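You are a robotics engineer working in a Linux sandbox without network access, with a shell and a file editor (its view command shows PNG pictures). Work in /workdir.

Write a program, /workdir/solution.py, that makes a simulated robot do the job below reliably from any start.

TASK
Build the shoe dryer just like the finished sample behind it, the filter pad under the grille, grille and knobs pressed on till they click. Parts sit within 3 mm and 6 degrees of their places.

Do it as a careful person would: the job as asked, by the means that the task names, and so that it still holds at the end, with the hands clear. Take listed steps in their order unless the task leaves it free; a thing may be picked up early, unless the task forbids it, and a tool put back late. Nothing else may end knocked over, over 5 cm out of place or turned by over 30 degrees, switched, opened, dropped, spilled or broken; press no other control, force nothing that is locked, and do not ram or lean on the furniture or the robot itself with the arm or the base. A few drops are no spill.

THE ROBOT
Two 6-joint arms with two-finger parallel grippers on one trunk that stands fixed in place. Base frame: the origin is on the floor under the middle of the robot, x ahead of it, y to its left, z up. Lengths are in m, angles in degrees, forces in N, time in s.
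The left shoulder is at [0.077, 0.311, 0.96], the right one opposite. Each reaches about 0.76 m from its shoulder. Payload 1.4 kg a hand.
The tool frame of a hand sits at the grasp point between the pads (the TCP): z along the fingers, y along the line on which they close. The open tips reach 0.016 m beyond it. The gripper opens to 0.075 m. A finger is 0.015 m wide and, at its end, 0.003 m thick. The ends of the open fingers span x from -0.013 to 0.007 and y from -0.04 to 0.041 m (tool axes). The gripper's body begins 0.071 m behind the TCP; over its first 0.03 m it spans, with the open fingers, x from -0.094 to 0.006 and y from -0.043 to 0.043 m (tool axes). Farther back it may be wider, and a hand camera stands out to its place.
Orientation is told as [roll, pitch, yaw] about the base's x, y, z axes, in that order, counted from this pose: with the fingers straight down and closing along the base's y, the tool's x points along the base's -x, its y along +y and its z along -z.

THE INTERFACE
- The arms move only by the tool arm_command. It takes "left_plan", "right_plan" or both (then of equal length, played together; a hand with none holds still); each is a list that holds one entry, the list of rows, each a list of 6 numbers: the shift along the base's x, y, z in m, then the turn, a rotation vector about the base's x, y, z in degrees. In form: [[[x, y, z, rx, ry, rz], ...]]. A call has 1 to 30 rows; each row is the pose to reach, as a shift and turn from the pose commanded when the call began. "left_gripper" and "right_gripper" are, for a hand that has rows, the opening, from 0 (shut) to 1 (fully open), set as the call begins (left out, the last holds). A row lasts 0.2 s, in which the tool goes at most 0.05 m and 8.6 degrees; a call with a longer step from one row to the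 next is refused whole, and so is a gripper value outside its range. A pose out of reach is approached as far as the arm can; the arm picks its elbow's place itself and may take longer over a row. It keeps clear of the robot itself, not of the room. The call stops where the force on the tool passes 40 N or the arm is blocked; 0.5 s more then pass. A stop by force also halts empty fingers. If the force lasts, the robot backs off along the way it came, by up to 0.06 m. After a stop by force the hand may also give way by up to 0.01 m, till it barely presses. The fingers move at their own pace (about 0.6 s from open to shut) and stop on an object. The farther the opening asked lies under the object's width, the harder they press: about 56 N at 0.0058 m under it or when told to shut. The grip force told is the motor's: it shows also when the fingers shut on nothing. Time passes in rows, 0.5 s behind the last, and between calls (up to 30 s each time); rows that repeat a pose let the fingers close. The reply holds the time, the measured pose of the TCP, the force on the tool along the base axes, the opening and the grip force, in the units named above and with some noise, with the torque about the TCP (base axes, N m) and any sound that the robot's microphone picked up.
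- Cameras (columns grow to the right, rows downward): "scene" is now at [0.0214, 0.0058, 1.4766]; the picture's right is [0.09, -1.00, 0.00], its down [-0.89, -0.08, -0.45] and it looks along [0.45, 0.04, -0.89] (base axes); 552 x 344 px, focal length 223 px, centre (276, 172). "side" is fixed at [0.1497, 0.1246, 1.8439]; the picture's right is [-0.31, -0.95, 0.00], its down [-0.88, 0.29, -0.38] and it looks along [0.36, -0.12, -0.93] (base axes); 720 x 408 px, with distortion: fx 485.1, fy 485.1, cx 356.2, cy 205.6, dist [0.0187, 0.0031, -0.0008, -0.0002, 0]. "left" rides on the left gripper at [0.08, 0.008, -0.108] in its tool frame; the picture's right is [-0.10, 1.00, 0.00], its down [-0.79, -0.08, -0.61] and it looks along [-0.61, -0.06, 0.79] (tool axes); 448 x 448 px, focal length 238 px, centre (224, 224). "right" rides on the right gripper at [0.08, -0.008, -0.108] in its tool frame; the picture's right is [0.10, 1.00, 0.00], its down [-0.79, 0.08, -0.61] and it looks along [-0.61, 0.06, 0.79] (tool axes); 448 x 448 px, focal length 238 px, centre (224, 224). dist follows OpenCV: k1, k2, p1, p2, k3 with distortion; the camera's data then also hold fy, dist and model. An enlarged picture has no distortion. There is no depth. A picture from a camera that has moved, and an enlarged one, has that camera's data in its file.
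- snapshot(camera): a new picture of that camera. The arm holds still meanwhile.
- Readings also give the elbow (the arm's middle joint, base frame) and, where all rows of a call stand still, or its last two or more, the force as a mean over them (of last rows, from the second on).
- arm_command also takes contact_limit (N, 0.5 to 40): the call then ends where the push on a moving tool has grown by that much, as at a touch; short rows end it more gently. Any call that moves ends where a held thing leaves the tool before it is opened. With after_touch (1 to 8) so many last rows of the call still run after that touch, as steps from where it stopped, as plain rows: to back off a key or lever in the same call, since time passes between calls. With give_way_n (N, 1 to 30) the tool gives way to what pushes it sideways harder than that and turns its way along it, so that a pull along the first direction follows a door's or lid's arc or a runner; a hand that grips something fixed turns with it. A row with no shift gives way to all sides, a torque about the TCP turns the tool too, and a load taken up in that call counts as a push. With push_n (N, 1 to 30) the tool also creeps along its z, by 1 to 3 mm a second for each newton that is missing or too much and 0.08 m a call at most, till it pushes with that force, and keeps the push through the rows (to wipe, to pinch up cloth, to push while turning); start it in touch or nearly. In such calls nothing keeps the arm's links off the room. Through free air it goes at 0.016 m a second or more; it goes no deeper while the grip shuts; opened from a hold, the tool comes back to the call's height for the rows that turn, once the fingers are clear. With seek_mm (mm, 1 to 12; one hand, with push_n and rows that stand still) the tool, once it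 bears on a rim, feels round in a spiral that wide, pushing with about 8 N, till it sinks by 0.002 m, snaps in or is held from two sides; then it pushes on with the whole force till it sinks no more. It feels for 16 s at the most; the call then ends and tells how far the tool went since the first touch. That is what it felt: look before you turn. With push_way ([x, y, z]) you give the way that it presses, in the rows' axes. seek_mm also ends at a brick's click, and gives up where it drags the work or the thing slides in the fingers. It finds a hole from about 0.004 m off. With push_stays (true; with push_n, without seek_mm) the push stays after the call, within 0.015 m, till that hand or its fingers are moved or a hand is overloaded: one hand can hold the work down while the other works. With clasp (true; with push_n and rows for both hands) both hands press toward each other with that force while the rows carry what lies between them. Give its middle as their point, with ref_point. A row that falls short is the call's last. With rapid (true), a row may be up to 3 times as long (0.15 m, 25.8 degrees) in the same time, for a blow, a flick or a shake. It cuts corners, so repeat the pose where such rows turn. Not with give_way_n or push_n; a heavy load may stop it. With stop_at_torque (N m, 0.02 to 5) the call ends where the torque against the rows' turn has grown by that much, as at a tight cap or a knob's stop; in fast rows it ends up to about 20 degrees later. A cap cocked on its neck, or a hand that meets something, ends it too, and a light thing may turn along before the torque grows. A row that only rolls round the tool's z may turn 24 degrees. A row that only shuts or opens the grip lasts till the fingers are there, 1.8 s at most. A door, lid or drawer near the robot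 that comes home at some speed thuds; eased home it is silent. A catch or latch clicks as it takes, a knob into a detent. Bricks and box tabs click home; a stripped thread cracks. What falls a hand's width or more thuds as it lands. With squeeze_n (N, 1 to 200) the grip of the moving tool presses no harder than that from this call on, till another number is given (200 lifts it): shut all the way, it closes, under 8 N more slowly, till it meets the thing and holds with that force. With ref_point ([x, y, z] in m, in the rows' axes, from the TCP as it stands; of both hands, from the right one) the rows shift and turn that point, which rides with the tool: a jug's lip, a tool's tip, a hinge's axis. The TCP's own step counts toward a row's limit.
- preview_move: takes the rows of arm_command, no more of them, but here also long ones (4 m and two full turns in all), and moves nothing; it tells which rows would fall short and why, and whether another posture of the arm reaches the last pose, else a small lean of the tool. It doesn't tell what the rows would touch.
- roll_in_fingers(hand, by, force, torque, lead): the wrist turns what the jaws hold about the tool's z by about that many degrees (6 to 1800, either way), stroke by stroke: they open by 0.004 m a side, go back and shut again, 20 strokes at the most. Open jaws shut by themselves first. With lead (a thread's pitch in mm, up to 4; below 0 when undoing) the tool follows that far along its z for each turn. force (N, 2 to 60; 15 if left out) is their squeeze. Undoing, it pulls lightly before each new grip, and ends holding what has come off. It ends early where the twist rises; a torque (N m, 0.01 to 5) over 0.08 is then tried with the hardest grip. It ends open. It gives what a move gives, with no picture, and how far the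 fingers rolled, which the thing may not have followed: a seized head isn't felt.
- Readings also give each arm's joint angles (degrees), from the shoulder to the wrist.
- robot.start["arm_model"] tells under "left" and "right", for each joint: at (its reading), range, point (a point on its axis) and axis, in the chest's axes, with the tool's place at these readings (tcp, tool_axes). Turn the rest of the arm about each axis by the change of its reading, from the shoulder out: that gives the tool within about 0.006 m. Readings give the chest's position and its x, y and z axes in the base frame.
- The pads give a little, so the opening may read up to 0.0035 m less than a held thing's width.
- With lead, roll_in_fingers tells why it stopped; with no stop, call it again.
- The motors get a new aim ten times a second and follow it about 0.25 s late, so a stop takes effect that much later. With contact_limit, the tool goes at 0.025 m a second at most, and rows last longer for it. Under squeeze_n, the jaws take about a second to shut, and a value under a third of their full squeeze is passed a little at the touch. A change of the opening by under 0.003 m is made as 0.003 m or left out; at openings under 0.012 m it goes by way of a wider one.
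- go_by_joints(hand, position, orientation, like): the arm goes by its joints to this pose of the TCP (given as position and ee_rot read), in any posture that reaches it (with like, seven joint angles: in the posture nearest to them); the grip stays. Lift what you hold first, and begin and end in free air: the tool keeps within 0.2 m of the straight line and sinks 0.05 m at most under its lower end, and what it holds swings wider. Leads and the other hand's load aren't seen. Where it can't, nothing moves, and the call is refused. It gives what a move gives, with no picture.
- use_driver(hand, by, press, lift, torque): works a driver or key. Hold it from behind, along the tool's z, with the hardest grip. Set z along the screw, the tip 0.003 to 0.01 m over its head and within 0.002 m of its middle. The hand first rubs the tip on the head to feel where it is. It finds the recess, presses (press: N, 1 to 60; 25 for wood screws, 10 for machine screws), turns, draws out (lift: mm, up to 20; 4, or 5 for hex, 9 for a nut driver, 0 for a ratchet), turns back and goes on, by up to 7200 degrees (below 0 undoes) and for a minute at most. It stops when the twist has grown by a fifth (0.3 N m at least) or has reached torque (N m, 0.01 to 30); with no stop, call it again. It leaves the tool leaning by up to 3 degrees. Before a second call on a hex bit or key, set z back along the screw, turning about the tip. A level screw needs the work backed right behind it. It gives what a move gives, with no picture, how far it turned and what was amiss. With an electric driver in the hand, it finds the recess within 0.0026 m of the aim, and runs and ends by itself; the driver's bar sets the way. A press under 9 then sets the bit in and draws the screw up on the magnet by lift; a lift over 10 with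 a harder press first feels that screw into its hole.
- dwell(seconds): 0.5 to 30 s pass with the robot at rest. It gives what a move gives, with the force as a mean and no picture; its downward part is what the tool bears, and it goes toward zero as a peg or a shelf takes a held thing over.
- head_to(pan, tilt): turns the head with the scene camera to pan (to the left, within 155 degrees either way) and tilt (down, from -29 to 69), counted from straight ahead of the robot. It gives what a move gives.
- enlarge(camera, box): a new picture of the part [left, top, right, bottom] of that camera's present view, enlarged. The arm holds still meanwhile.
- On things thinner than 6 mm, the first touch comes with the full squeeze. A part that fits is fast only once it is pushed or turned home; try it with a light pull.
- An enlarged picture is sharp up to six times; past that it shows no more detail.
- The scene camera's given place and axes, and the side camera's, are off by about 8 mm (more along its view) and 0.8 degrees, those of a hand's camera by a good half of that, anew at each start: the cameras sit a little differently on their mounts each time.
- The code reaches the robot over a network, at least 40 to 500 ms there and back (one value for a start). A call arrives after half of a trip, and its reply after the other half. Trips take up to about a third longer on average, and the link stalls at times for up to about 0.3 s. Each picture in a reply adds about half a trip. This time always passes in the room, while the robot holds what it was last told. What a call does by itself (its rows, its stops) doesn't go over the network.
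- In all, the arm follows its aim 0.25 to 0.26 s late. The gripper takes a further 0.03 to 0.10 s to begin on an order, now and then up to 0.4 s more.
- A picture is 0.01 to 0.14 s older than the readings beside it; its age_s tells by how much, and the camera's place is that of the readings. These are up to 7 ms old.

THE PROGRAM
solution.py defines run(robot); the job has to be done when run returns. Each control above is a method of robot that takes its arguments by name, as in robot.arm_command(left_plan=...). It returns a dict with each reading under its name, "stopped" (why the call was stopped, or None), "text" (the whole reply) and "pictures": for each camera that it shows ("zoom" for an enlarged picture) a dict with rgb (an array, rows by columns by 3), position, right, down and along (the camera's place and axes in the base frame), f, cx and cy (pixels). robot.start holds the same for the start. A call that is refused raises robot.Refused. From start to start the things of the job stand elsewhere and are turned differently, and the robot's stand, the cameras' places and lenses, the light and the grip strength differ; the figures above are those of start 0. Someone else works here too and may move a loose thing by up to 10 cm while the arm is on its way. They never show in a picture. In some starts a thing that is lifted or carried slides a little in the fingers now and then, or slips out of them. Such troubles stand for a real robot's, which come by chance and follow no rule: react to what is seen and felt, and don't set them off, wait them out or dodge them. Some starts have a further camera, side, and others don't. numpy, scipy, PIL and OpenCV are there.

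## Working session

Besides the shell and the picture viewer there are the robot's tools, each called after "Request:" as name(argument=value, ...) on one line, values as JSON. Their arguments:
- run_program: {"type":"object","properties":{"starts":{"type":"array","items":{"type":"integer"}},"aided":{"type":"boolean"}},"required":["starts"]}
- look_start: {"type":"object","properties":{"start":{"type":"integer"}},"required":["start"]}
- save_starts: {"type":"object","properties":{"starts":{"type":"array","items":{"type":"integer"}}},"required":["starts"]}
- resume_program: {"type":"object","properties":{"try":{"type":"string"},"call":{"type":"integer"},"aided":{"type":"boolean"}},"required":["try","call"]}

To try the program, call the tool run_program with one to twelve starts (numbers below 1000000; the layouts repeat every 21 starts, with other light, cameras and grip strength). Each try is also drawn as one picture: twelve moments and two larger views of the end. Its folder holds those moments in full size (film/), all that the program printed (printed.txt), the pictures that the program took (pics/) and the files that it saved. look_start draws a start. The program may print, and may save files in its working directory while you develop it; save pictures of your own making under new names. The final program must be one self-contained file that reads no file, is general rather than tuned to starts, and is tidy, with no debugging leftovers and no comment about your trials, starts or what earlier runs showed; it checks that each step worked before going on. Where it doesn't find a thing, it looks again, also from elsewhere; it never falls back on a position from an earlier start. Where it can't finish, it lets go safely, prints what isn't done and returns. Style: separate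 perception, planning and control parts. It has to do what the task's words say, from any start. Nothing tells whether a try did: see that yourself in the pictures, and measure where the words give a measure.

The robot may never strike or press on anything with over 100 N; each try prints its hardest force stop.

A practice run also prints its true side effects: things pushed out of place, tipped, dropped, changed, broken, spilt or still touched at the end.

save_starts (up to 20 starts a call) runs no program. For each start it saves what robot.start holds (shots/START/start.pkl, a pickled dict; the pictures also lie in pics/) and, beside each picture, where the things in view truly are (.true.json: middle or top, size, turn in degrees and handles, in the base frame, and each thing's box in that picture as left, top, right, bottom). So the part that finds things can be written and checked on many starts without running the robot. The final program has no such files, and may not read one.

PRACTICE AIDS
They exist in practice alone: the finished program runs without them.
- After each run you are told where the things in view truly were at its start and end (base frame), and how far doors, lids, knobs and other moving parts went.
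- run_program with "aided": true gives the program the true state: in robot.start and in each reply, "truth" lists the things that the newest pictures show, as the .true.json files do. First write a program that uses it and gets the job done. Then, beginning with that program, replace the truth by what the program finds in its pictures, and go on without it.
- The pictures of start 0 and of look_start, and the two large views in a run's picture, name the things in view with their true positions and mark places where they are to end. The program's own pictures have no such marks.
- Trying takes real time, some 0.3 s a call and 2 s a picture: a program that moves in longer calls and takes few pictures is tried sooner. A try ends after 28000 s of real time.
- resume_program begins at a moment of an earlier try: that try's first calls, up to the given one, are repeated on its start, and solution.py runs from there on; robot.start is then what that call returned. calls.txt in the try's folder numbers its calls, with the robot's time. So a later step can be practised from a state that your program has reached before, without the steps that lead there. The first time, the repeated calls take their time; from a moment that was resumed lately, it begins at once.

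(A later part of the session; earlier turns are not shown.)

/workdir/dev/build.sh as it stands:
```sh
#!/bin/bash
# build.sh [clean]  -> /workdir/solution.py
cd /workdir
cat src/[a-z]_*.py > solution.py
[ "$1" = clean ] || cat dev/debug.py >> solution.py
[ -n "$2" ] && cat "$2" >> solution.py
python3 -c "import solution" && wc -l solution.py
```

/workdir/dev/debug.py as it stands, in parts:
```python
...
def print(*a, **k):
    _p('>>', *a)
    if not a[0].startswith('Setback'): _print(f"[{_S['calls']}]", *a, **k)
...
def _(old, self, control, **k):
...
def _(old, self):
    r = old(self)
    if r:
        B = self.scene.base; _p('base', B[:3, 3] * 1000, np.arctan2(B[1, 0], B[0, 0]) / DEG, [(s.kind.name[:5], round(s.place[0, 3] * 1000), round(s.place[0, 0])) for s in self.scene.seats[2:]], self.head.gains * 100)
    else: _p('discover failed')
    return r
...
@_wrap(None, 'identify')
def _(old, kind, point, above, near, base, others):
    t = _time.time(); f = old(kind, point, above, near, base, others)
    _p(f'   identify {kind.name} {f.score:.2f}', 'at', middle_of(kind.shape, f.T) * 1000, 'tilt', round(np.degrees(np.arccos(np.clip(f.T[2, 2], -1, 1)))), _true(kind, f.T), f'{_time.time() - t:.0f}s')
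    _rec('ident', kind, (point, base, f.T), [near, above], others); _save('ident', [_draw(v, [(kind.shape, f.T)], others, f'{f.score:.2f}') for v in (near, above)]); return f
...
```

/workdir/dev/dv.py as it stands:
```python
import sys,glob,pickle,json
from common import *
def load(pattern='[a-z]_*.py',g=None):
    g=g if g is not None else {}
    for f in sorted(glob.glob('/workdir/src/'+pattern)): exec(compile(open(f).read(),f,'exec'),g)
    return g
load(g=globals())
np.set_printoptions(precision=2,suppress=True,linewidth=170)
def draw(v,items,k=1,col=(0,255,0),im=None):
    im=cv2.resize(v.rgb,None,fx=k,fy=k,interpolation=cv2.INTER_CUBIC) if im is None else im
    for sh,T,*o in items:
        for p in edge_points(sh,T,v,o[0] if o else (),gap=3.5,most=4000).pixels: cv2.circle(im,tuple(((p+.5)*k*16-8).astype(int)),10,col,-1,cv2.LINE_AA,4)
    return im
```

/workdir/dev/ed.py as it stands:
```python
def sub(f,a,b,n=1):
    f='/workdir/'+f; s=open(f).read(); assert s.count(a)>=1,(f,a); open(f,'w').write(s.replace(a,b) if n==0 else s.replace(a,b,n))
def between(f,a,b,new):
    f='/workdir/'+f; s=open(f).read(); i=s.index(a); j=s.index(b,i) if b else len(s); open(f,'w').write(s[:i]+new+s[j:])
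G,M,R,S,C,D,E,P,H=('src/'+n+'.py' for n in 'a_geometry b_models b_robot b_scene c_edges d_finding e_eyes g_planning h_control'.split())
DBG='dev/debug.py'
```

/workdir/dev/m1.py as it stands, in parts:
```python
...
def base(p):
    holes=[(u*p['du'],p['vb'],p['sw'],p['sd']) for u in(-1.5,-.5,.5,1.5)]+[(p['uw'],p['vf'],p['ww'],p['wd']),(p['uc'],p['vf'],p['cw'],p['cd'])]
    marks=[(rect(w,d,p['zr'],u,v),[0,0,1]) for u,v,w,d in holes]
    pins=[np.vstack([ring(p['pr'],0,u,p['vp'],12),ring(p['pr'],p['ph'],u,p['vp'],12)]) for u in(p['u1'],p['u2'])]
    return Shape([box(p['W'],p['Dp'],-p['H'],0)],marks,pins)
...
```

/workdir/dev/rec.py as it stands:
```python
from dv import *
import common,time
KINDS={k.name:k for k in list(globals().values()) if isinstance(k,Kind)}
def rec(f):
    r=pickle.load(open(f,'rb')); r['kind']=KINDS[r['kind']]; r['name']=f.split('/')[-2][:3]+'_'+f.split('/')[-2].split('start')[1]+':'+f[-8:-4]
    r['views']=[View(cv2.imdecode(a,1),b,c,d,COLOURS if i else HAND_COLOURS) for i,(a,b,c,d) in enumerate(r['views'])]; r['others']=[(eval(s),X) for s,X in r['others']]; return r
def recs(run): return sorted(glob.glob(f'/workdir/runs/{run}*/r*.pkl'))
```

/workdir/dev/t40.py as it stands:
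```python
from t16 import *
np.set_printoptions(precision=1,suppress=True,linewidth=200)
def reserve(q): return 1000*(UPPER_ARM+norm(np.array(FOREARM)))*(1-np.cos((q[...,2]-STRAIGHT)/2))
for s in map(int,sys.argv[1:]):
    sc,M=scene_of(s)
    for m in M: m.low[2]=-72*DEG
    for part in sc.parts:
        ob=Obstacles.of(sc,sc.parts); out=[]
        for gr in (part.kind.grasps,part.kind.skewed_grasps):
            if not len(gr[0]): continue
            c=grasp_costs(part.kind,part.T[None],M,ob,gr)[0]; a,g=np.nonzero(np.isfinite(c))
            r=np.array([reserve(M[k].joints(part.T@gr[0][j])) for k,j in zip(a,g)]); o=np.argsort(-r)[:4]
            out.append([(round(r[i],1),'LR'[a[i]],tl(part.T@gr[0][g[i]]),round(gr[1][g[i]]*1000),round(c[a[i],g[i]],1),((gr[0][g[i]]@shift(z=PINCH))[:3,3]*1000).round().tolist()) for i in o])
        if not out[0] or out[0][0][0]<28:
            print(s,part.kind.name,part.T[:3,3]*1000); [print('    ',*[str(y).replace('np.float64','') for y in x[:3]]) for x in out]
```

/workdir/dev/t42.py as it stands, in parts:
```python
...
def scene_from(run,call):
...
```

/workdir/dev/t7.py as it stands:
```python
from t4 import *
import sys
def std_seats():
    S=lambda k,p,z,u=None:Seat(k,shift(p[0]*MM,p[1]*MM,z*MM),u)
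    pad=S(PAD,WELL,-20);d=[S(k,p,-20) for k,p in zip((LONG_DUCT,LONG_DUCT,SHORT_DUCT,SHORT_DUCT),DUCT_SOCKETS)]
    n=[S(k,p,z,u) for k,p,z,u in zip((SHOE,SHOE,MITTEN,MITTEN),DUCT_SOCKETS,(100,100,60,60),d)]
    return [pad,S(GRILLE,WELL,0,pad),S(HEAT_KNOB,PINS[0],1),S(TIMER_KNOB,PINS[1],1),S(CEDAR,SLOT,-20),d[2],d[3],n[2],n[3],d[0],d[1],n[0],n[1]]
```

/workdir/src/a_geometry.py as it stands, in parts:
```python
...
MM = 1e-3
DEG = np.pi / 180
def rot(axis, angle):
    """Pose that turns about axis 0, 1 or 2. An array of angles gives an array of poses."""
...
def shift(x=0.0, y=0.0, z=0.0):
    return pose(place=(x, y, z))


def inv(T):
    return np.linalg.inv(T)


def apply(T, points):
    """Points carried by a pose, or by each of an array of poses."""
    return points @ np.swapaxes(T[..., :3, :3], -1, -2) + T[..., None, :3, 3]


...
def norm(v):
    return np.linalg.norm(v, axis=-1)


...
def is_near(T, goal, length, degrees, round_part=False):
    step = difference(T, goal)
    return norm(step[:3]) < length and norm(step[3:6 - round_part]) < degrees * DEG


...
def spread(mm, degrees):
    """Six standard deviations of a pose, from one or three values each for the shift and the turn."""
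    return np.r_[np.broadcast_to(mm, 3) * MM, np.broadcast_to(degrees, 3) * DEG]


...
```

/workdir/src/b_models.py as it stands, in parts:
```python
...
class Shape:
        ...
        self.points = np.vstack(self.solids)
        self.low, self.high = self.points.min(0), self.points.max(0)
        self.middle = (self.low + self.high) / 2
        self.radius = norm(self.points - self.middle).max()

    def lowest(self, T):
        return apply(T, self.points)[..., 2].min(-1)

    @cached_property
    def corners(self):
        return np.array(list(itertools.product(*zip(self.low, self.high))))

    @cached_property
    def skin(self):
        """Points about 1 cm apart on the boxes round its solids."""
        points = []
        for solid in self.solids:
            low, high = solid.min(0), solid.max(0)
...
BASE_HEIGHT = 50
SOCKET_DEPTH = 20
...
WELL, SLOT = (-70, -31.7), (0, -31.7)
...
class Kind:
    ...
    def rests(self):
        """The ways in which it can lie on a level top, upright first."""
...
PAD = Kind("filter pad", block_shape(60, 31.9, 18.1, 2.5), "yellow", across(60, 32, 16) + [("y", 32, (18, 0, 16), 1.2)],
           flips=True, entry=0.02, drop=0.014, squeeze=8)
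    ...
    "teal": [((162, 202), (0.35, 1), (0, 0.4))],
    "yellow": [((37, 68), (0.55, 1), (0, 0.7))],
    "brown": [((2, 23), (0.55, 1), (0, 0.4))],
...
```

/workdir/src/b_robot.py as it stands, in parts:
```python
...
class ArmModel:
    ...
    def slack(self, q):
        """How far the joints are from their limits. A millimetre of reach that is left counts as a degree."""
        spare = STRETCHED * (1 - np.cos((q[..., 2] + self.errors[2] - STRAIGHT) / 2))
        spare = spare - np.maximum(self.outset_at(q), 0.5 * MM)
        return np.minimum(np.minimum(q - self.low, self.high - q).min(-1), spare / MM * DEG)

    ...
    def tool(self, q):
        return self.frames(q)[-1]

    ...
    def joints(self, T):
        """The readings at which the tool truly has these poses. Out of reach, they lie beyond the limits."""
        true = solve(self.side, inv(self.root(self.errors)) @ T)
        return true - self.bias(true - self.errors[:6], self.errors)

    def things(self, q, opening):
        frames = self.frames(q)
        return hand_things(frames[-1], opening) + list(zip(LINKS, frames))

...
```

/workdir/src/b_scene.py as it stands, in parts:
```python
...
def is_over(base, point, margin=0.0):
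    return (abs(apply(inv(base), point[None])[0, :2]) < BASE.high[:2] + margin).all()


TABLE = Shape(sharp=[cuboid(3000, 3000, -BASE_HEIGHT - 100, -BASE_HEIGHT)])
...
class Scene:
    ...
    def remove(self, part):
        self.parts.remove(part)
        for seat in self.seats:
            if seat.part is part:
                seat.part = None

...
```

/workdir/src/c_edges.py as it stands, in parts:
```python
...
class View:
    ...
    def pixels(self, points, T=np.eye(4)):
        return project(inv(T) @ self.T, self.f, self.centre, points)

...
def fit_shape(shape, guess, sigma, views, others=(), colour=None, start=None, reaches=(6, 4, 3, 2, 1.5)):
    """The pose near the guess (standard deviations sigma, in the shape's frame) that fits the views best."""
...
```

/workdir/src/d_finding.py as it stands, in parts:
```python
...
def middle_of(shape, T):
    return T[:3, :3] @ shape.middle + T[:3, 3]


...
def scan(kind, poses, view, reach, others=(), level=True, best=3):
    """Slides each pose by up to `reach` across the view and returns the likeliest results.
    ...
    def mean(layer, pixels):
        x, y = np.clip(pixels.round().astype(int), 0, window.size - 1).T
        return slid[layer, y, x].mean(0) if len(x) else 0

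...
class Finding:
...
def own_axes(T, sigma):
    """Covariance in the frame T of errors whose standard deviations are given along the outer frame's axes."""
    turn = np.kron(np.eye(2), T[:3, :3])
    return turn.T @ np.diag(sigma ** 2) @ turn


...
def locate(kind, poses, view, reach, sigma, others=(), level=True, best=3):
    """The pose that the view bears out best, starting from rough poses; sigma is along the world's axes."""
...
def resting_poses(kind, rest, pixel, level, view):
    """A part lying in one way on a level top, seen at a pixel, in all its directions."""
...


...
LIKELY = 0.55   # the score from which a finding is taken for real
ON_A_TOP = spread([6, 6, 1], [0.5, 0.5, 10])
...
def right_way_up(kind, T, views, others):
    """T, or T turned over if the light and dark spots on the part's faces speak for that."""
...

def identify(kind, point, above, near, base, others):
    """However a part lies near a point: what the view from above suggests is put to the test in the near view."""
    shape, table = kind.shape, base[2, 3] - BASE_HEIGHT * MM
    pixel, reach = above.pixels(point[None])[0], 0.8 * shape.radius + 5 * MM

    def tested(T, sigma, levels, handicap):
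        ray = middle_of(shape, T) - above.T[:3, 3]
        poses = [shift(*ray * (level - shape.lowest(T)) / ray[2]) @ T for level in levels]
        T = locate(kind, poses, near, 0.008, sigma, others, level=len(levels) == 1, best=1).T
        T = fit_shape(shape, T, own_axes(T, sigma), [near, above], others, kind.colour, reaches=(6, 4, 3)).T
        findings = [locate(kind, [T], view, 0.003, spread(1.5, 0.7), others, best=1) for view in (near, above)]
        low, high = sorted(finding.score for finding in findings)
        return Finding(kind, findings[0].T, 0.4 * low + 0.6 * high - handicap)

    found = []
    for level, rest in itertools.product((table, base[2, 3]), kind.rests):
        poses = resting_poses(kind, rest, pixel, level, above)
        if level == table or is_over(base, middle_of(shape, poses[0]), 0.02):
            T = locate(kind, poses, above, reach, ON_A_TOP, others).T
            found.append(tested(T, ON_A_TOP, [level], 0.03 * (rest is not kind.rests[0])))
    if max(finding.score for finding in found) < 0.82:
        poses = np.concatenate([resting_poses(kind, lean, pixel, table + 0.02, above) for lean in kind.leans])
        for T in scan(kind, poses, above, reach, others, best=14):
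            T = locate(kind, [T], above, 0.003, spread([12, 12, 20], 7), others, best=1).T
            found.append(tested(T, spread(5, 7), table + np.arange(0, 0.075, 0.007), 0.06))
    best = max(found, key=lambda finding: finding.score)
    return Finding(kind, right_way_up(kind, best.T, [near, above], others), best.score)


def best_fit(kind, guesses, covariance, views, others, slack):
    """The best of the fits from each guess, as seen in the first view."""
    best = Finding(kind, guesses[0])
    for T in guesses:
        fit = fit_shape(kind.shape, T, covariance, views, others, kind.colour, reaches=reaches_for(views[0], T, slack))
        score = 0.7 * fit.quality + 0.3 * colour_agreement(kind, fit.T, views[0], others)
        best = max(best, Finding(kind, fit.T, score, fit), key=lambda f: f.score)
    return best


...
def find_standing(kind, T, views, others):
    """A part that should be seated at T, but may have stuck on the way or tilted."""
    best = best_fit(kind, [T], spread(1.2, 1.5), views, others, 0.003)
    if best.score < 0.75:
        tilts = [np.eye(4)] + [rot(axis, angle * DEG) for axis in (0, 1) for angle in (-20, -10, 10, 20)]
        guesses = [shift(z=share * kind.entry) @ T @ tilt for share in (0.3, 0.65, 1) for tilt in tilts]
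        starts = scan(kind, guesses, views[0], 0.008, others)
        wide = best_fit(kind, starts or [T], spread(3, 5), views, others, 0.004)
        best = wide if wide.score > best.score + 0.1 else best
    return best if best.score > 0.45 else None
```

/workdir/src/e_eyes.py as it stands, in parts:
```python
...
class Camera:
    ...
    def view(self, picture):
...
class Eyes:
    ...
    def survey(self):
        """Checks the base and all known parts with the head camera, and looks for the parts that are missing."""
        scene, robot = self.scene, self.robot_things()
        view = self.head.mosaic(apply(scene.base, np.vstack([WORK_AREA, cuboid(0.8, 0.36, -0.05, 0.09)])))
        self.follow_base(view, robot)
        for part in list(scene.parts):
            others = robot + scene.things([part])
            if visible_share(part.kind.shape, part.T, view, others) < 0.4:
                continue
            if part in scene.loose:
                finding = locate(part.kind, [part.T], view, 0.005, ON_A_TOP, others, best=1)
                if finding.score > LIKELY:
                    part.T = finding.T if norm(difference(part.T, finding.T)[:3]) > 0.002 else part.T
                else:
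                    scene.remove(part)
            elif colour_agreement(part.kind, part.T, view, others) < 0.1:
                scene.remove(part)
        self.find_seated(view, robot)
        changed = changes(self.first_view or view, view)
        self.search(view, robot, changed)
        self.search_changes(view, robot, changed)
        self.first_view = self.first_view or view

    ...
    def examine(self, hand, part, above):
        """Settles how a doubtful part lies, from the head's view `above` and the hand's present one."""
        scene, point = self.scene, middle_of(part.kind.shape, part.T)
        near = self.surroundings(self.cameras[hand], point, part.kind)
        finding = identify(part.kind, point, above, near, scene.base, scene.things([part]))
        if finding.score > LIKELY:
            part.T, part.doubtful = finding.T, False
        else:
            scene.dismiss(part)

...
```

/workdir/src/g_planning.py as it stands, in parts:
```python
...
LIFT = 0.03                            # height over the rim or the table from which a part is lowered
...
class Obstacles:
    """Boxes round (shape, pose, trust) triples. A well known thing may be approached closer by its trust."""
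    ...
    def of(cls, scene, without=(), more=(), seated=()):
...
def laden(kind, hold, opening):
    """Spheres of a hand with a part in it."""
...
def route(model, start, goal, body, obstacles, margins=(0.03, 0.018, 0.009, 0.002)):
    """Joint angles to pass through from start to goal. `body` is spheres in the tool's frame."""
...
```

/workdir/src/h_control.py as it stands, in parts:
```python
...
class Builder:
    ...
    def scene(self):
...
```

```bash
cd /workdir/dev; cat t42.py | head -40; cat t16.py; cat plan_all.sh; ls ../runs/027_start22/pics | sed -n '1,3p'; ls ../runs/027_start22/pics | wc -l
```

```text
from rec import *
import re
np.set_printoptions(precision=1,suppress=True,linewidth=200)
def tl(T): return round(np.degrees(np.arccos(-T[2,2]))*(1 if T[2,0]<=0 else -1))
def scene_from(run,call):
    r=rec(f'/workdir/runs/{run}/r{call:04d}.pkl'); O=r['others']; i=[k for k,(s,X) in enumerate(O) if s is PLINTH][0]; j=[k for k,(s,X) in enumerate(O) if s is BASE][0]
    K={id(k.shape):k for k in KINDS.values()}; B=O[j][1]; sc=Scene(B,O[i:]); sc.parts=[Part(K[id(s)],X) for s,X in O[j+1:i]]
    for s,X in O[i+2:]:
        seat=Seat(K[id(s)],inv(O[i][1])@X); sc.seats.append(seat)
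        for p in sc.parts:
            if p.kind is seat.kind and norm(p.T[:3,3]-(B@seat.place)[:3,3])<.005: seat.part=p
    part=Part(r['kind'],r['T']); sc.parts.append(part); M=[]
    for h,e in re.findall(r'calib (left|right) \d+ res \[.*?\] \[(.*?)\]',open(f'/workdir/runs/{run}/log.txt').read()):
        m=ArmModel(SIDES[h],np.eye(4),np.arctan2(B[1,1],B[0,1])); m.errors=np.array(e.split(),float)*np.r_[[DEG]*9,spread(1,1),spread(1,1)]; M.append(m)
    return sc,M,part
if __name__=='__main__':
    sc,M,part=scene_from('027_start9',677); print(part.T[:3,3]*1000,np.degrees(np.arctan2(part.T[1,0],part.T[0,0])),untwist(inv(sc.base)@part.T)/spread(1,1))
    for name,ob in (('none',Obstacles([(TABLE,sc.base,.004)])),('all',Obstacles.of(sc,[part]))):
      for gr in (SHOE.grasps,SHOE.skewed_grasps):
        c=grasp_costs(SHOE,part.T[None],M,ob,gr)[0]; a,g=np.nonzero(np.isfinite(c)); o=np.argsort(c[a,g])[:5]
        for i in o:
            T=part.T@gr[0][g[i]]; print(name,'LR'[a[i]],tl(T),'yaw',round(np.degrees(np.arctan2(T[1,2],T[0,2]))),round(gr[1][g[i]]*1000),round(c[a[i],g[i]],1),(gr[0][g[i]]@shift(z=PINCH))[:3,3]*1000,np.degrees(M[a[i]].joints(T)), (Obstacles.of(sc,[part]).gaps(carried(T,hand_spheres(opening_for(gr[1][g[i]],PICK_GAP)))[None])[0]*1000).round()[[0,1,-30,-29,-28,-27,-26,-25,-24]], int(Obstacles.of(sc,[part]).gaps(carried(T,hand_spheres(opening_for(gr[1][g[i]],PICK_GAP)))[None])[0].argmin()))
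        print()
    from t16 import scene_of
    s2,_=scene_of(9); print([untwist(inv(s2.base)@p.T)/spread(1,1) for p in s2.parts if p.kind is SHOE], s2.base[:3,3])
from t7 import *
import os
BASES={0:(.52,.03),2:(.52,-.12),4:(.52,-.02),6:(.52,-.02),5:(.57,-.07),1:(.57,-.17),13:(.57,-.17),7:(.62,-.12),12:(.62,-.12),8:(.47,-.27),9:(.52,.08),17:(.52,.08),10:(.52,-.07),11:(.57,-.02),14:(.62,-.02),19:(.52,.03),3:(.417,.46)}
C=float(os.environ.get('C',0))
def scene_of(s):
    B=pickle.load(open('bases.pkl','rb'))[s];B=shift(*BASES.get(s,B[:2,3]),.79)@rot(2,(-45 if s==3 else -90)*DEG);seats=std_seats();S=B@shift(0,.29,.0695)
    sc=Scene(B,[(PLINTH,S),(BASE,S)]+[(x.kind.shape,S@x.place) for x in seats],seats)
    seen=[]
    for t in truth(s):
        if t['name'] in KINDS and not any(norm(np.array(t['centre'])-c)<.01 for c in seen):
            seen.append(t['centre']);sc.parts.append(Part(KINDS[t['name']],tpose(t)))
    sc.spots=table_spots(sc)
    M=[ArmModel(k,np.eye(4),np.arctan2(B[1,1],B[0,1])) for k in SIDES.values()]
    for m in M: m.errors[9]=C*MM; m.errors[3]=C/3.9*DEG; m.outset=np.array([(C+2.5)*MM,0])
    return sc,M
def tl(T): return round(np.degrees(np.arccos(-T[2,2]))*(1 if T[2,0]<=0 else -1))
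if __name__=='__main__':
  for s in map(int,sys.argv[1:]):
    sc,M=scene_of(s);t0=time.time();out=[];bad=0
    for n in range(30):
        if not sc.open_seats: break
        m=next_move(sc,M)
        if m is None: out.append('STUCK '+str([x.kind.name for x in sc.open_seats]));break
        mod=M[m.arm];k=m.part.kind
        q=[parked(mod),mod.joints(backed_off(k,m.part.T,m.part.T@m.grasp)),mod.joints(shift(z=LIFT)@m.part.T@m.grasp),mod.joints(shift(z=LIFT+k.entry*bool(m.seat))@m.place@m.grasp),mod.joints(backed_off(k,m.place,m.place@m.grasp))]
        r1=route(mod,q[0],q[1],hand_spheres(m.width+.02),Obstacles.of(sc))
        body=np.vstack([hand_spheres(m.width),np.c_[apply(inv(m.grasp),k.shape.skin),np.zeros(len(k.shape.skin))]])
        r2=route(mod,q[2],q[3],body,Obstacles.of(sc,[m.part]))
        out.append(f"{k.name.replace('filter ','')[:3]}{'LR'[m.arm]}{'' if m.seat else '*'}{'~' if m.skewed else ''}:{m.cost:.1f}/{tl(m.part.T@m.grasp)}>{tl(m.place@m.grasp)}"+(f'[{mod.slack(mod.joints(m.part.T@m.grasp))/DEG:.0f}]' if mod.slack(mod.joints(m.part.T@m.grasp))<8*DEG else ''))
        m.part.T=m.place
        if m.seat: m.seat.part=m.part
        r3=route(mod,q[4],q[0],hand_spheres(m.width+.008),Obstacles.of(sc))
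        if any(r is None for r in(r1,r2,r3)): out[-1]+=' NOROUTE'+str([r is None for r in(r1,r2,r3)])
    print(s,len(sc.parts),f'{time.time()-t0:.0f}s',len(out),' '.join(out),flush=True)
(OMP_NUM_THREADS=1 timeout 570 python3 t16.py $1 > /tmp/a.txt 2>&1 & OMP_NUM_THREADS=1 timeout 570 python3 t16.py $2 > /tmp/b.txt 2>&1; wait); cat /tmp/a.txt /tmp/b.txt
000_left.json
000_left.png
000_right.json
702
```

```bash
cd /workdir/dev; sed -i 's/skewed_grasps/far_grasps/g' t40.py t42.py; cat > t46.py <<'E'
from t42 import *
sc,M,part=scene_from('027_start22',580); k=part.kind; m=M[1]
r=rec('/workdir/runs/027_start22/r0583.pkl'); v=r['views'][0]; tool=v.T@inv(m.mount); hold=inv(tool)@r['T']; sc.remove(part)
seat=[s for s in sc.seats if s.kind is k and s.part is None][0]
for tw in k.twins:
    place=sc.base@seat.place@tw; g=m.joints(shift(z=k.entry+LIFT)@place@inv(hold)); 
    if m.slack(g)<0: continue
    path=route(m,m.joints(tool),g,laden(k,hold,.032),Obstacles.of(sc))
    if path is None: continue
    for q in path: print((m.tool(q)@hold)[:3,3]*1000,np.degrees(q))
    print()
E
python3 t46.py; cat ../runs/027_start22/printed.txt | tail -12 | cut -c1-400
```

```text
[447.6  86.5 775.8] [15.8 20.4 29.8 -9.2 57.  50.8]
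[ 568.4 -145.3  891.1] [ 24.1 -25.5  50.9  -5.2 -17.4  96.9]
[ 614.6 -142.6  832.2] [ 20.7  -8.   53.8 -26.  -14.4  95.5]

[708] end t=1413 real=1033 cpu=130 432MB
[708] Not done: long duct, shoe nozzle.
```

```bash
cd /workdir; for f in runs/*/log.txt; do case $f in *start10[0-9][0-9]*) continue;; esac; if grep -q "Setback.*\(left the tool\|has left the fingers\)" $f; then echo "## $f"; awk '/==/{m=$0} /Setback.*(left the tool|has left the fingers)/{print substr(m,1,130); print substr($0,1,100); n=3; next} n>0 && /thud|search|identify/{print "     " substr($0,1,140); n--}' $f; fi; done | sed 's/np.float64//g' | tail -90
```

```text
## runs/020_start3/log.txt
[100] == heat knob left seat cost 1.3 w 28 tilt 0>0 from [136.4 664.7 749.2] to [438.2 403. 800.2] t=237 real=199
[110] >> Setback: the left arm was stopped (stopped in row 5 (left hand): the held thing left the to
     [117] search: missing 1 found [('heat knob', [159.0, 670.0, 749.0], (1.0))] still []
     [127] !! ['heard: thud'] stopped in row 23 (left hand): the held thing left the tool; the commanded pose is now the measured one
[117] == heat knob left seat cost 1.3 w 28 tilt 0>0 from [159.1 669.9 749.2] to [438.2 403. 800.2] t=271 real=219
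[127] >> Setback: the left arm was stopped (stopped in row 23 (left hand): the held thing left the t
     [134] search: missing 1 found [('heat knob', [338.0, 590.0, 749.0], (1.0))] still []
## runs/027_start22/log.txt
[573] == long duct right seat cost 1.5 w 32 tilt 30>30 from [454.1 87.3 752.3] to [614.6 -142.6 782.2] t=1116 real=786
[584] >> Setback: the right arm was stopped (stopped in row 6 (right hand): the held thing left the 
     [585] !! ['heard: thud, thud'] None
     [593] search: missing 1 found [] still ['long duct']
     [596] identify long duct 0.52 at [532.7 -220.7 776.9] tilt 99 e[-81. -140.8 -72.3] t0 11s
```

```bash
cd /workdir/dev; cat > e1.py <<'E'
from ed import *
sub(M,'''"yellow": [((37, 68), (0.55, 1), (0, 0.7))],''','''"yellow": [((37, 68), (0.55, 1), (0, 0.7)), ((44, 68), (0.14, 1), (0.55, 1))],''')
sub(M,'''    @cached_property
    def corners(self):''','''    def encloses(self, points, depth):
        """Which points lie deeper than that in its solids, and not in one of its pits."""
        inside = np.any([(points @ planes[:, :3].T + planes[:, 3]).max(1) < -depth for planes in self.planes], axis=0)
        in_pit = (abs(points[:, None, :2] - self.pits[:, 2:]) < self.pits[:, :2] / 2 + depth).all(2).any(1)
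        return inside & ~(in_pit & (points[:, 2] > -SOCKET_DEPTH * MM - depth))

    @cached_property
    def corners(self):''')
between(D,'def identify(','def best_fit(','''def stuck_poses(kind, T):
    """Ways in which a part may have stuck on its way into the seated pose T."""
    tilts = [np.eye(4)] + [rot(axis, angle * DEG) for axis in (0, 1) for angle in (-20, -10, 10, 20)]
    return [shift(z=share * kind.entry) @ T @ tilt for share in (0.3, 0.65, 1) for tilt in tilts]


def clashes(shape, T, others):
    points = np.vstack([shape.points, shape.ends.mean(1)])
    return any(other.encloses(apply(inv(X) @ T, points), 0.004).any() for other, X in others)


def identify(kind, hunches, above, near, base, others):
    """However a part lies near the first hunch: what the view from above suggests is tested in the near view."""
    shape, table = kind.shape, base[2, 3] - BASE_HEIGHT * MM
    pixel, reach = above.pixels(middle_of(shape, hunches[0])[None])[0], 0.8 * shape.radius + 5 * MM

    def tested(T, sigma, levels, handicap):
        ray = middle_of(shape, T) - above.T[:3, 3]
        poses = [shift(*ray * (level - shape.lowest(T)) / ray[2]) @ T for level in levels]
        T = locate(kind, poses, near, 0.008, sigma, others, level=len(levels) == 1, best=1).T
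        T = fit_shape(shape, T, own_axes(T, sigma), [near, above], others, kind.colour, reaches=(6, 4, 3)).T
        findings = [locate(kind, [T], view, 0.003, spread(1.5, 0.7), others, best=1) for view in (near, above)]
        low, high = sorted(finding.score for finding in findings)
        handicap += 0.25 * clashes(shape, findings[0].T, [(TABLE, base), *others])
        return Finding(kind, findings[0].T, 0.4 * low + 0.6 * high - handicap)

    starts = [hunches[0], *scan(kind, hunches, above, 0.012, others)]
    found = [tested(T, spread(3, 4), [shape.lowest(T)], 0.04) for T in starts]
    for level, rest in itertools.product((table, base[2, 3]), kind.rests):
        poses = resting_poses(kind, rest, pixel, level, above)
        if level == table or is_over(base, middle_of(shape, poses[0]), 0.02):
            T = locate(kind, poses, above, reach, ON_A_TOP, others).T
            found.append(tested(T, ON_A_TOP, [level], 0.03 * (rest is not kind.rests[0])))
    if max(finding.score for finding in found) < 0.82:
        poses = np.concatenate([resting_poses(kind, lean, pixel, table + 0.02, above) for lean in kind.leans])
        for T in scan(kind, poses, above, reach, others, best=14):
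            T = locate(kind, [T], above, 0.003, spread([12, 12, 20], 7), others, best=1).T
            found.append(tested(T, spread(5, 7), table + np.arange(0, 0.075, 0.007), 0.06))
    best = max(found, key=lambda finding: finding.score)
    return Finding(kind, right_way_up(kind, best.T, [near, above], others), best.score)


''')
sub(D,'''        tilts = [np.eye(4)] + [rot(axis, angle * DEG) for axis in (0, 1) for angle in (-20, -10, 10, 20)]
        guesses = [shift(z=share * kind.entry) @ T @ tilt for share in (0.3, 0.65, 1) for tilt in tilts]
        starts = scan(kind, guesses, views[0], 0.008, others)
''','''        starts = scan(kind, stuck_poses(kind, T), views[0], 0.008, others)
''')
sub(E,'''        finding = identify(part.kind, point, above, near, scene.base, scene.things([part]))
''','''        goals = [scene.base @ seat.place for seat in scene.seats if seat.kind is part.kind and seat.ready]
        stuck = [T for goal in goals if is_near(goal, part.T, 0.03, np.inf) for T in stuck_poses(part.kind, goal)]
        finding = identify(part.kind, [part.T, *stuck], above, near, scene.base, scene.things([part]))
''')
sub(DBG,'''def _(old, kind, point, above, near, base, others):
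    t = _time.time(); f = old(kind, point, above, near, base, others)''','''def _(old, kind, point, above, near, base, others):
    t = _time.time(); f = old(kind, point, above, near, base, others); point = np.array(point)''')
E
python3 e1.py; grep -n "def is_near" -A8 ../src/a_geometry.py; cat > t47.py <<'E'
from rec import *
import sys
np.set_printoptions(precision=1,suppress=True,linewidth=200)
fs=[f for run in sys.argv[1:] for f in recs(run) if glob.glob(f.replace('/r0','/d0').replace('.pkl','_ident.jpg'))]
print(len(fs))
for f in fs:
    r=rec(f); k=r['kind']
    if r['tag']!='ident': continue
    point,base,T0=r['T']; near,above=r['views']
    if np.ndim(point)==1:
        h=[shift(*point-k.shape.middle)]
        goals=[base@s for s in ([shift(*np.r_[WELL,-20]*MM)] if k is PAD else [])]
        h+=[T for g in goals if is_near(g,h[0],.03,np.inf) for T in stuck_poses(k,g)]
    else: h=list(point)
    t=time.time(); F=identify(k,h,above,near,base,r['others'])
    def err(T):
        ts=[t for t in r['truth'] if t['name']==k.name]; c=apply(r['W'] if r['W'] is not None else np.eye(4),middle_of(k.shape,T)[None])[0]
        if not ts: return 'none'
        t=min(ts,key=lambda t:norm(np.array(t['centre'])-c)); return f"{norm(c-t['centre'])*1000:.0f}mm tilt {np.degrees(np.arccos(np.clip(T[2,2],-1,1))):.0f}/{t['tilt']}"
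    print(r['name'],k.name,'old',err(T0),'| new',f'{F.score:.2f}',err(F.T),f'{time.time()-t:.0f}s',flush=True)
E
timeout 550 python3 t47.py 027 024 023 022
```

```text
97:def is_near(T, goal, length, degrees, round_part=False):
98-    step = difference(T, goal)
99-    return norm(step[:3]) < length and norm(step[3:6 - round_part]) < degrees * DEG
100-
101-
102-def most_like(T, poses):
103-    return max(poses, key=lambda other: np.trace(other[:3, :3].T @ T[:3, :3]))
104-
105-
15
027_22:0596 long duct old 178mm tilt 99/0 | new 0.45 161mm tilt 0/0 9s
027_22:0623 long duct old 191mm tilt 145/0 | new 0.51 192mm tilt 145/0 9s
027_22:0683 long duct old 125mm tilt 94/0 | new 0.62 125mm tilt 93/0 8s
027_32:0104 filter pad old 27mm tilt 4/21 | new 0.90 3mm tilt 21/21 2s
027_32:0146 filter pad old 37mm tilt 40/21 | new 0.88 3mm tilt 21/21 2s
024_17:0415 long duct old 2mm tilt 0/0 | new 0.85 2mm tilt 0/0 2s
024_17:0483 long duct old 3mm tilt 0/0 | new 0.81 3mm tilt 0/0 9s
024_19:0066 filter pad old 5mm tilt 1/0 | new 0.92 5mm tilt 2/0 1s
024_4:0052 filter grille old 245mm tilt 90/0 | new 0.47 227mm tilt 180/0 8s
024_4:0136 heat knob old 6mm tilt 0/0 | new 0.95 6mm tilt 0/0 1s
024_4:0328 long duct old 176mm tilt 141/0 | new 0.54 204mm tilt 1/0 9s
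024_8:0048 filter grille old 216mm tilt 68/0 | new 0.57 232mm tilt 66/0 8s
024_8:0095 filter grille old 207mm tilt 115/0 | new 0.64 213mm tilt 65/0 8s
024_8:0151 filter grille old 194mm tilt 70/0 | new 0.53 211mm tilt 60/0 8s
024_8:0182 filter grille old 227mm tilt 0/0 | new 0.50 225mm tilt 180/0 7s
```

```bash
cd /workdir; grep -h "identify" runs/02[1-7]*/log.txt | sed -E 's/.*identify (.*) (0\.[0-9]+) at.*tilt ([0-9]+) e\[(.*)\] t([0-9]+).*/\2|\1|\3|\4|\5/' | awk -F'|' '{split($4,e," "); d=sqrt(e[1]^2+e[2]^2+e[3]^2); printf "%s %s d%.0f %s/%s; ", $1,substr($2,1,9),d,$3,$5; print ""}' | sort | tr '\n' ' '; echo; cd dev; timeout 550 python3 t47.py 021 020 2>&1 | tail -40
```

```text
0.08 timer kno d75 90/0;  0.49 filter gr d207 115/0;  0.51 long duct d191 145/0;  0.52 long duct d178 99/0;  0.57 filter gr d245 90/0;  0.63 filter gr d3 90/90;  0.63 long duct d176 141/0;  0.64 filter gr d216 68/0;  0.66 filter pa d37 40/21;  0.69 filter gr d195 70/0;  0.72 filter pa d27 4/21;  0.76 filter gr d227 0/0;  0.82 long duct d3 0/0;  0.83 timer kno d1 179/180;  0.85 short duc d3 0/0;  0.85 timer kno d2 1/0;  0.86 long duct d125 94/0;  0.86 long duct d2 0/0;  0.86 mitten no d2 180/178;  0.87 filter pa d3 2/0;  0.87 shoe nozz d1 90/90;  0.87 short duc d1 90/90;  0.89 heat knob d4 1/0;  0.89 shoe nozz d4 1/0;  0.89 short duc d214 1/90;  0.90 mitten no d1 180/180;  0.90 shoe nozz d38 90/180;  0.91 shoe nozz d2 56/56;  0.91 shoe nozz d39 89/180;  0.91 short duc d1 90/90;  0.92 filter pa d5 1/0;  0.92 shoe nozz d123 1/180;  0.92 timer kno d3 180/179;  0.93 long duct d0 90/90;  0.93 timer kno d1 180/180;  0.93 timer kno d4 180/180;  0.94 mitten no d1 92/93;  0.94 shoe nozz d5 179/180;  0.94 timer kno d1 180/179;  0.94 timer kno d2 179/180;  0.95 filter pa d2 1/0;  0.95 filter pa d2 1/0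;  0.95 heat knob d6 0/0;  0.95 mitten no d2 0/0;  0.95 shoe nozz d3 0/0;  0.95 timer kno d1 180/179;  0.95 timer kno d3 180/180;  0.95 timer kno d3 91/90;  0.95 timer kno d4 180/179;  0.95 timer kno d4 180/179;  0.96 timer kno d0 180/180;  0.96 timer kno d1 180/180;  0.96 timer kno d3 180/179;  0.96 timer kno d4 180/180;  0.97 timer kno d0 180/180;  0.98 timer kno d1 180/180;  0.99 timer kno d0 180/180;  0.99 timer kno d1 180/180;  
29
021_1008:0066 filter pad old 2mm tilt 1/0 | new 0.95 3mm tilt 0/0 1s
021_1008:0093 filter pad old 2mm tilt 1/0 | new 0.95 4mm tilt 0/0 1s
021_1008:0241 heat knob old 4mm tilt 1/0 | new 0.88 4mm tilt 1/0 1s
021_1010:0184 timer knob old 2mm tilt 1/0 | new 0.85 3mm tilt 1/0 1s
021_1010:0207 timer knob old 1mm tilt 179/180 | new 0.82 1mm tilt 179/180 4s
021_1010:0233 timer knob old 3mm tilt 180/180 | new 0.95 3mm tilt 180/180 1s
021_1010:0289 timer knob old 3mm tilt 180/179 | new 0.92 3mm tilt 180/179 1s
021_1010:0336 timer knob old 4mm tilt 180/179 | new 0.94 4mm tilt 180/179 1s
021_1010:0366 timer knob old 4mm tilt 180/179 | new 0.95 4mm tilt 180/179 1s
021_1010:0411 timer knob old 4mm tilt 180/180 | new 0.92 4mm tilt 180/180 1s
021_1010:0457 timer knob old 3mm tilt 180/180 | new 0.96 3mm tilt 180/180 1s
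021_1010:0486 timer knob old 4mm tilt 91/90 | new 0.95 3mm tilt 91/90 1s
021_1010:0607 short duct old 1mm tilt 90/90 | new 0.88 1mm tilt 90/90 2s
021_1010:0683 short duct old 3mm tilt 0/0 | new 0.93 2mm tilt 0/0 2s
021_1010:0775 mitten nozzle old 2mm tilt 0/0 | new 0.93 2mm tilt 1/0 2s
021_1013:0187 filter grille old 3mm tilt 90/90 | new 0.80 3mm tilt 90/90 7s
021_1014:0068 filter pad old 3mm tilt 2/0 | new 0.87 3mm tilt 2/0 1s
021_1014:0399 timer knob old 75mm tilt 90/0 | new 0.02 58mm tilt 0/0 4s
021_1014:0457 short duct old 1mm tilt 90/90 | new 0.89 1mm tilt 90/90 2s
021_1014:0554 mitten nozzle old 1mm tilt 180/178 | new 0.86 1mm tilt 180/178 2s
021_1014:0580 short duct old 215mm tilt 1/90 | new 0.90 215mm tilt 1/90 2s
021_1014:0693 mitten nozzle old 1mm tilt 180/180 | new 0.87 1mm tilt 180/180 2s
021_1014:0719 mitten nozzle old 1mm tilt 92/93 | new 0.92 1mm tilt 92/93 2s
021_1014:0870 shoe nozzle old 5mm tilt 179/180 | new 0.94 5mm tilt 179/180 3s
021_1014:0897 shoe nozzle old 1mm tilt 90/90 | new 0.87 1mm tilt 90/90 3s
021_1014:0901 timer knob old 1mm tilt 180/180 | new 0.97 1mm tilt 180/180 1s
021_1014:0928 timer knob old 3mm tilt 180/179 | new 0.94 3mm tilt 180/179 1s
021_1014:0977 timer knob old 1mm tilt 180/179 | new 0.94 1mm tilt 180/179 1s
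021_7:0825 shoe nozzle old 3mm tilt 0/0 | new 0.95 3mm tilt 0/0 3s
```

```bash
cd /workdir/dev; cat > e1.py <<'E'
from ed import *
sub(E,'''        if finding.score > LIKELY:
            part.T, part.doubtful = finding.T, False''','''        if finding.score > 0.68:
            part.T, part.doubtful = finding.T, False''')
E
python3 e1.py; bash build.sh; nproc; C=10 bash plan_all.sh "0 1 2 3 4 5 6 7" "8 10 13 15 16 17 18 19" | cut -c1-420
```

```text
2667 solution.py
2
0 13 24s 16 padL:1.5/5>5 griL:1.6/0>0 heaR:1.5/20>20 timR:1.3/0>0 cedR:1.3/30>30 shoL:1.2/35>35 shoR:1.1/25>25 mitL:1.3/40>40 mitR:1.3/30>30 lonL:1.1/25>25 lonR*:2.4/0>0 lonL:1.4/30>30 shoR*:2.1/10>10 shoL:1.1/30>30 shoL*:2.2/15>15 shoL:1.2/35>35
1 13 31s 18 padR:3.1/20>20 griR:1.8/0>0 heaR:2.1/35>35 timR:1.3/0>0 cedR:1.1/15>15 shoR:1.2/30>30 shoR*:2.1/20>20 shoR:1.1/25>25 mitR:1.5/30>30 mitL*:2.3/0>0 mitR:1.3/30>30 lonR:1.2/35>35 lonR*:4.3/70>70 lonR:1.5/35>35 shoR*:2.4/0>0 shoR:1.4/40>40 shoL*:2.5/45>45 shoR:1.2/35>35
2 13 26s 17 padR:1.5/10>10 shoR*:2.1/40>40 griR:1.7/10>10 heaR:1.5/20>20 timR:1.3/0>0 cedR:1.1/5>5 shoR:1.0/20>20 shoR:1.1/25>25 mitR:1.4/-35>-35 lonL*:1.0/15>15 mitL*:2.3/20>20 mitR:1.2/20>20 lonR:1.2/35>35 lonR:1.4/30>30 shoR:1.3/40>40 shoL*:2.1/0>0 shoR:1.1/30>30
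3 13 28s 15 padL:1.4/0>0 griL:1.9/15>15 heaL:1.3/0>0 timL:1.6/20>20 cedL:2.5/55>55[7] shoL*:1.2/35>35 shoL:1.0/20>20 shoL:1.2/30>30 mitL:1.2/35>35 mitL:1.6/15>15 lonL:1.0/5>5 lonL:1.1/5>5 shoL:1.0/10>10 shoL*:2.0/15>15 shoL:1.0/15>15
4 13 26s 15 padL:1.5/10>10 griL:1.8/10>10 heaL:1.6/25>25 timR:1.3/0>0 cedR:1.2/25>25 shoL:1.4/45>45 shoR:2.4/55>55 mitR:1.7/35>35 mitL*:3.3/45>45 mitR:1.3/-35>-35 lonL:1.1/30>30 lonL:1.5/40>40 shoL:1.6/30>30 shoR*:2.3/0>0 shoL:1.3/40>40
5 13 19s 17 padR:1.8/30>30 griR:2.6/35>35 heaL:2.4/40>40 timR:1.3/0>0 cedR:1.2/20>20 shoR:1.2/35>35 shoL*:2.1/20>20 shoR:1.1/30>30 mitR:1.2/35>35 mitL*:2.4/25>25 mitR:1.4/35>35 lonR*:2.4/20>20 lonL*:1.6/60>60 lonL:1.4/45>45 lonR:1.8/45>45 shoL:1.5/50>50 shoL:1.9/55>55
6 13 28s 16 padR:1.8/30>30 griL:1.7/10>10 heaL:1.6/25>25 timR:1.3/0>0 cedR:1.1/15>15 shoR:1.5/45>45 shoL:1.7/55>55 mitR:1.2/35>35 mitL*:2.3/0>0 mitR:1.3/-35>-35 lonL:1.1/30>30 lonR*:2.5/0>0 lonL:1.5/40>40 shoL:1.2/35>35 shoR*:2.3/0>0 shoL:1.3/40>40
7 13 21s 17 padR*:3.0/20>20 padR:1.9/30>30 griR*:5.5/15>15 griR:3.5/30>30 heaR:2.7/35>35 timR:1.6/25>25 cedR:1.7/45>45 shoR:1.3/40>40 shoR:1.7/35>35 mitR:1.4/45>45 mitR:1.5/40>40 lonR:1.7/55>55 lonL*:3.0/45>45 lonR:1.7/45>45 shoR:1.9/55>55 shoL*:2.5/10>10 shoR:1.5/50>50
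8 13 19s 14 padR:1.5/10>10 griR:1.6/5>5 heaR:1.3/0>0 timR:1.3/0>0 cedR:1.7/40>40 shoR:1.0/0>0 shoR:1.3/20>20 mitR:1.0/10>10 mitR:1.2/10>10 lonR:1.2/30>30 lonL*:2.6/55>55 lonR:1.2/10>10 shoR:1.1/30>30 shoR:1.9/20>20
10 13 26s 17 padR:1.6/20>20 griL:1.9/20>20 heaR:1.8/30>30 timR:1.3/0>0 cedR:1.1/10>10 shoR:1.1/25>25 shoL*:2.1/20>20 shoR:1.0/20>20 mitR:1.1/30>30 mitL*:2.3/0>0 mitR:1.3/25>25 lonR:1.6/40>40 lonL*:2.8/50>50 lonR:1.5/35>35 shoR:1.9/55>55 shoL*:2.3/15>15 shoR:1.3/40>40
13 13 22s 16 padR:1.7/-5>-5 griR:1.8/-5>-5 heaR:1.3/0>0 timR:1.3/0>0 shoR*:1.0/10>10 cedR:1.5/45>45 shoR:1.1/25>25 shoR:1.1/25>25 mitR:1.1/30>30 mitL*:2.3/0>0 mitR:1.3/30>30 lonR:1.2/35>35 lonR:1.8/45>45 shoR:1.4/40>40 shoL*:2.6/50>50 shoR:1.2/35>35
15 13 14s 14 padL:1.5/10>10 griL:1.7/10>10 heaL:1.6/25>25 timR:1.3/0>0 cedR:1.1/20>20 shoL:1.5/50>50 shoR:1.9/60>60 mitR:1.2/35>35 mitL*:2.3/5>5 mitR:1.3/25>25 lonL:1.2/35>35 lonR:1.6/40>40 shoL:1.7/30>30 shoR:1.4/45>45
16 13 19s 14 padR:1.5/10>10 griR:1.7/5>5 heaR:1.5/15>15 timR:1.3/0>0 cedR:1.1/0>0 shoR:1.0/15>15 shoL*:2.0/0>0 shoR:1.0/15>15 mitR:1.1/20>20 mitR:1.7/45>45 lonL:1.3/40>40 lonR:1.5/40>40 shoL:1.4/45>45 shoR:1.5/-35>-35
17 13 41s 16 padL:1.4/0>0 griL:1.6/0>0 heaL:1.3/0>0 timR:1.4/0>0 cedR:1.3/35>35 shoL:1.1/30>30 shoR:1.2/35>35 lonL*:1.4/40>40 mitL:1.2/35>35 mitR:1.5/40>40 lonL:1.1/30>30 lonR:2.0/60>60 shoL*:2.1/0>0 shoL:1.1/25>25 shoR*:2.1/5>5 shoL:1.1/30>30
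18 13 39s 18 padR:1.5/10>10 griR:1.7/10>10 heaR:1.7/-15>-15 timR:1.3/0>0 cedR:1.1/15>15 shoR:1.2/35>35 shoR:2.4/45>45 mitR:1.1/25>25 lonL*:1.1/35>35 mitL*:2.8/40>40 mitR:1.2/20>20 lonR:1.2/35>35 lonR*:2.5/25>25 lonR:1.4/30>30 shoR*:2.3/0>0 shoR:1.3/40>40 shoL*:2.2/15>15 shoR:1.2/35>35
19 13 10s 13 padL:1.9/35>35 griL:1.6/0>0 heaL:1.5/20>20 timR:1.3/0>0 cedR:1.3/30>30 shoL:1.2/35>35 shoR:1.1/25>25 mitL:1.3/40>40 mitR:1.4/30>30 lonL:1.1/25>25 lonR:1.8/45>45 shoL:1.1/30>30 shoL:1.3/40>40
```

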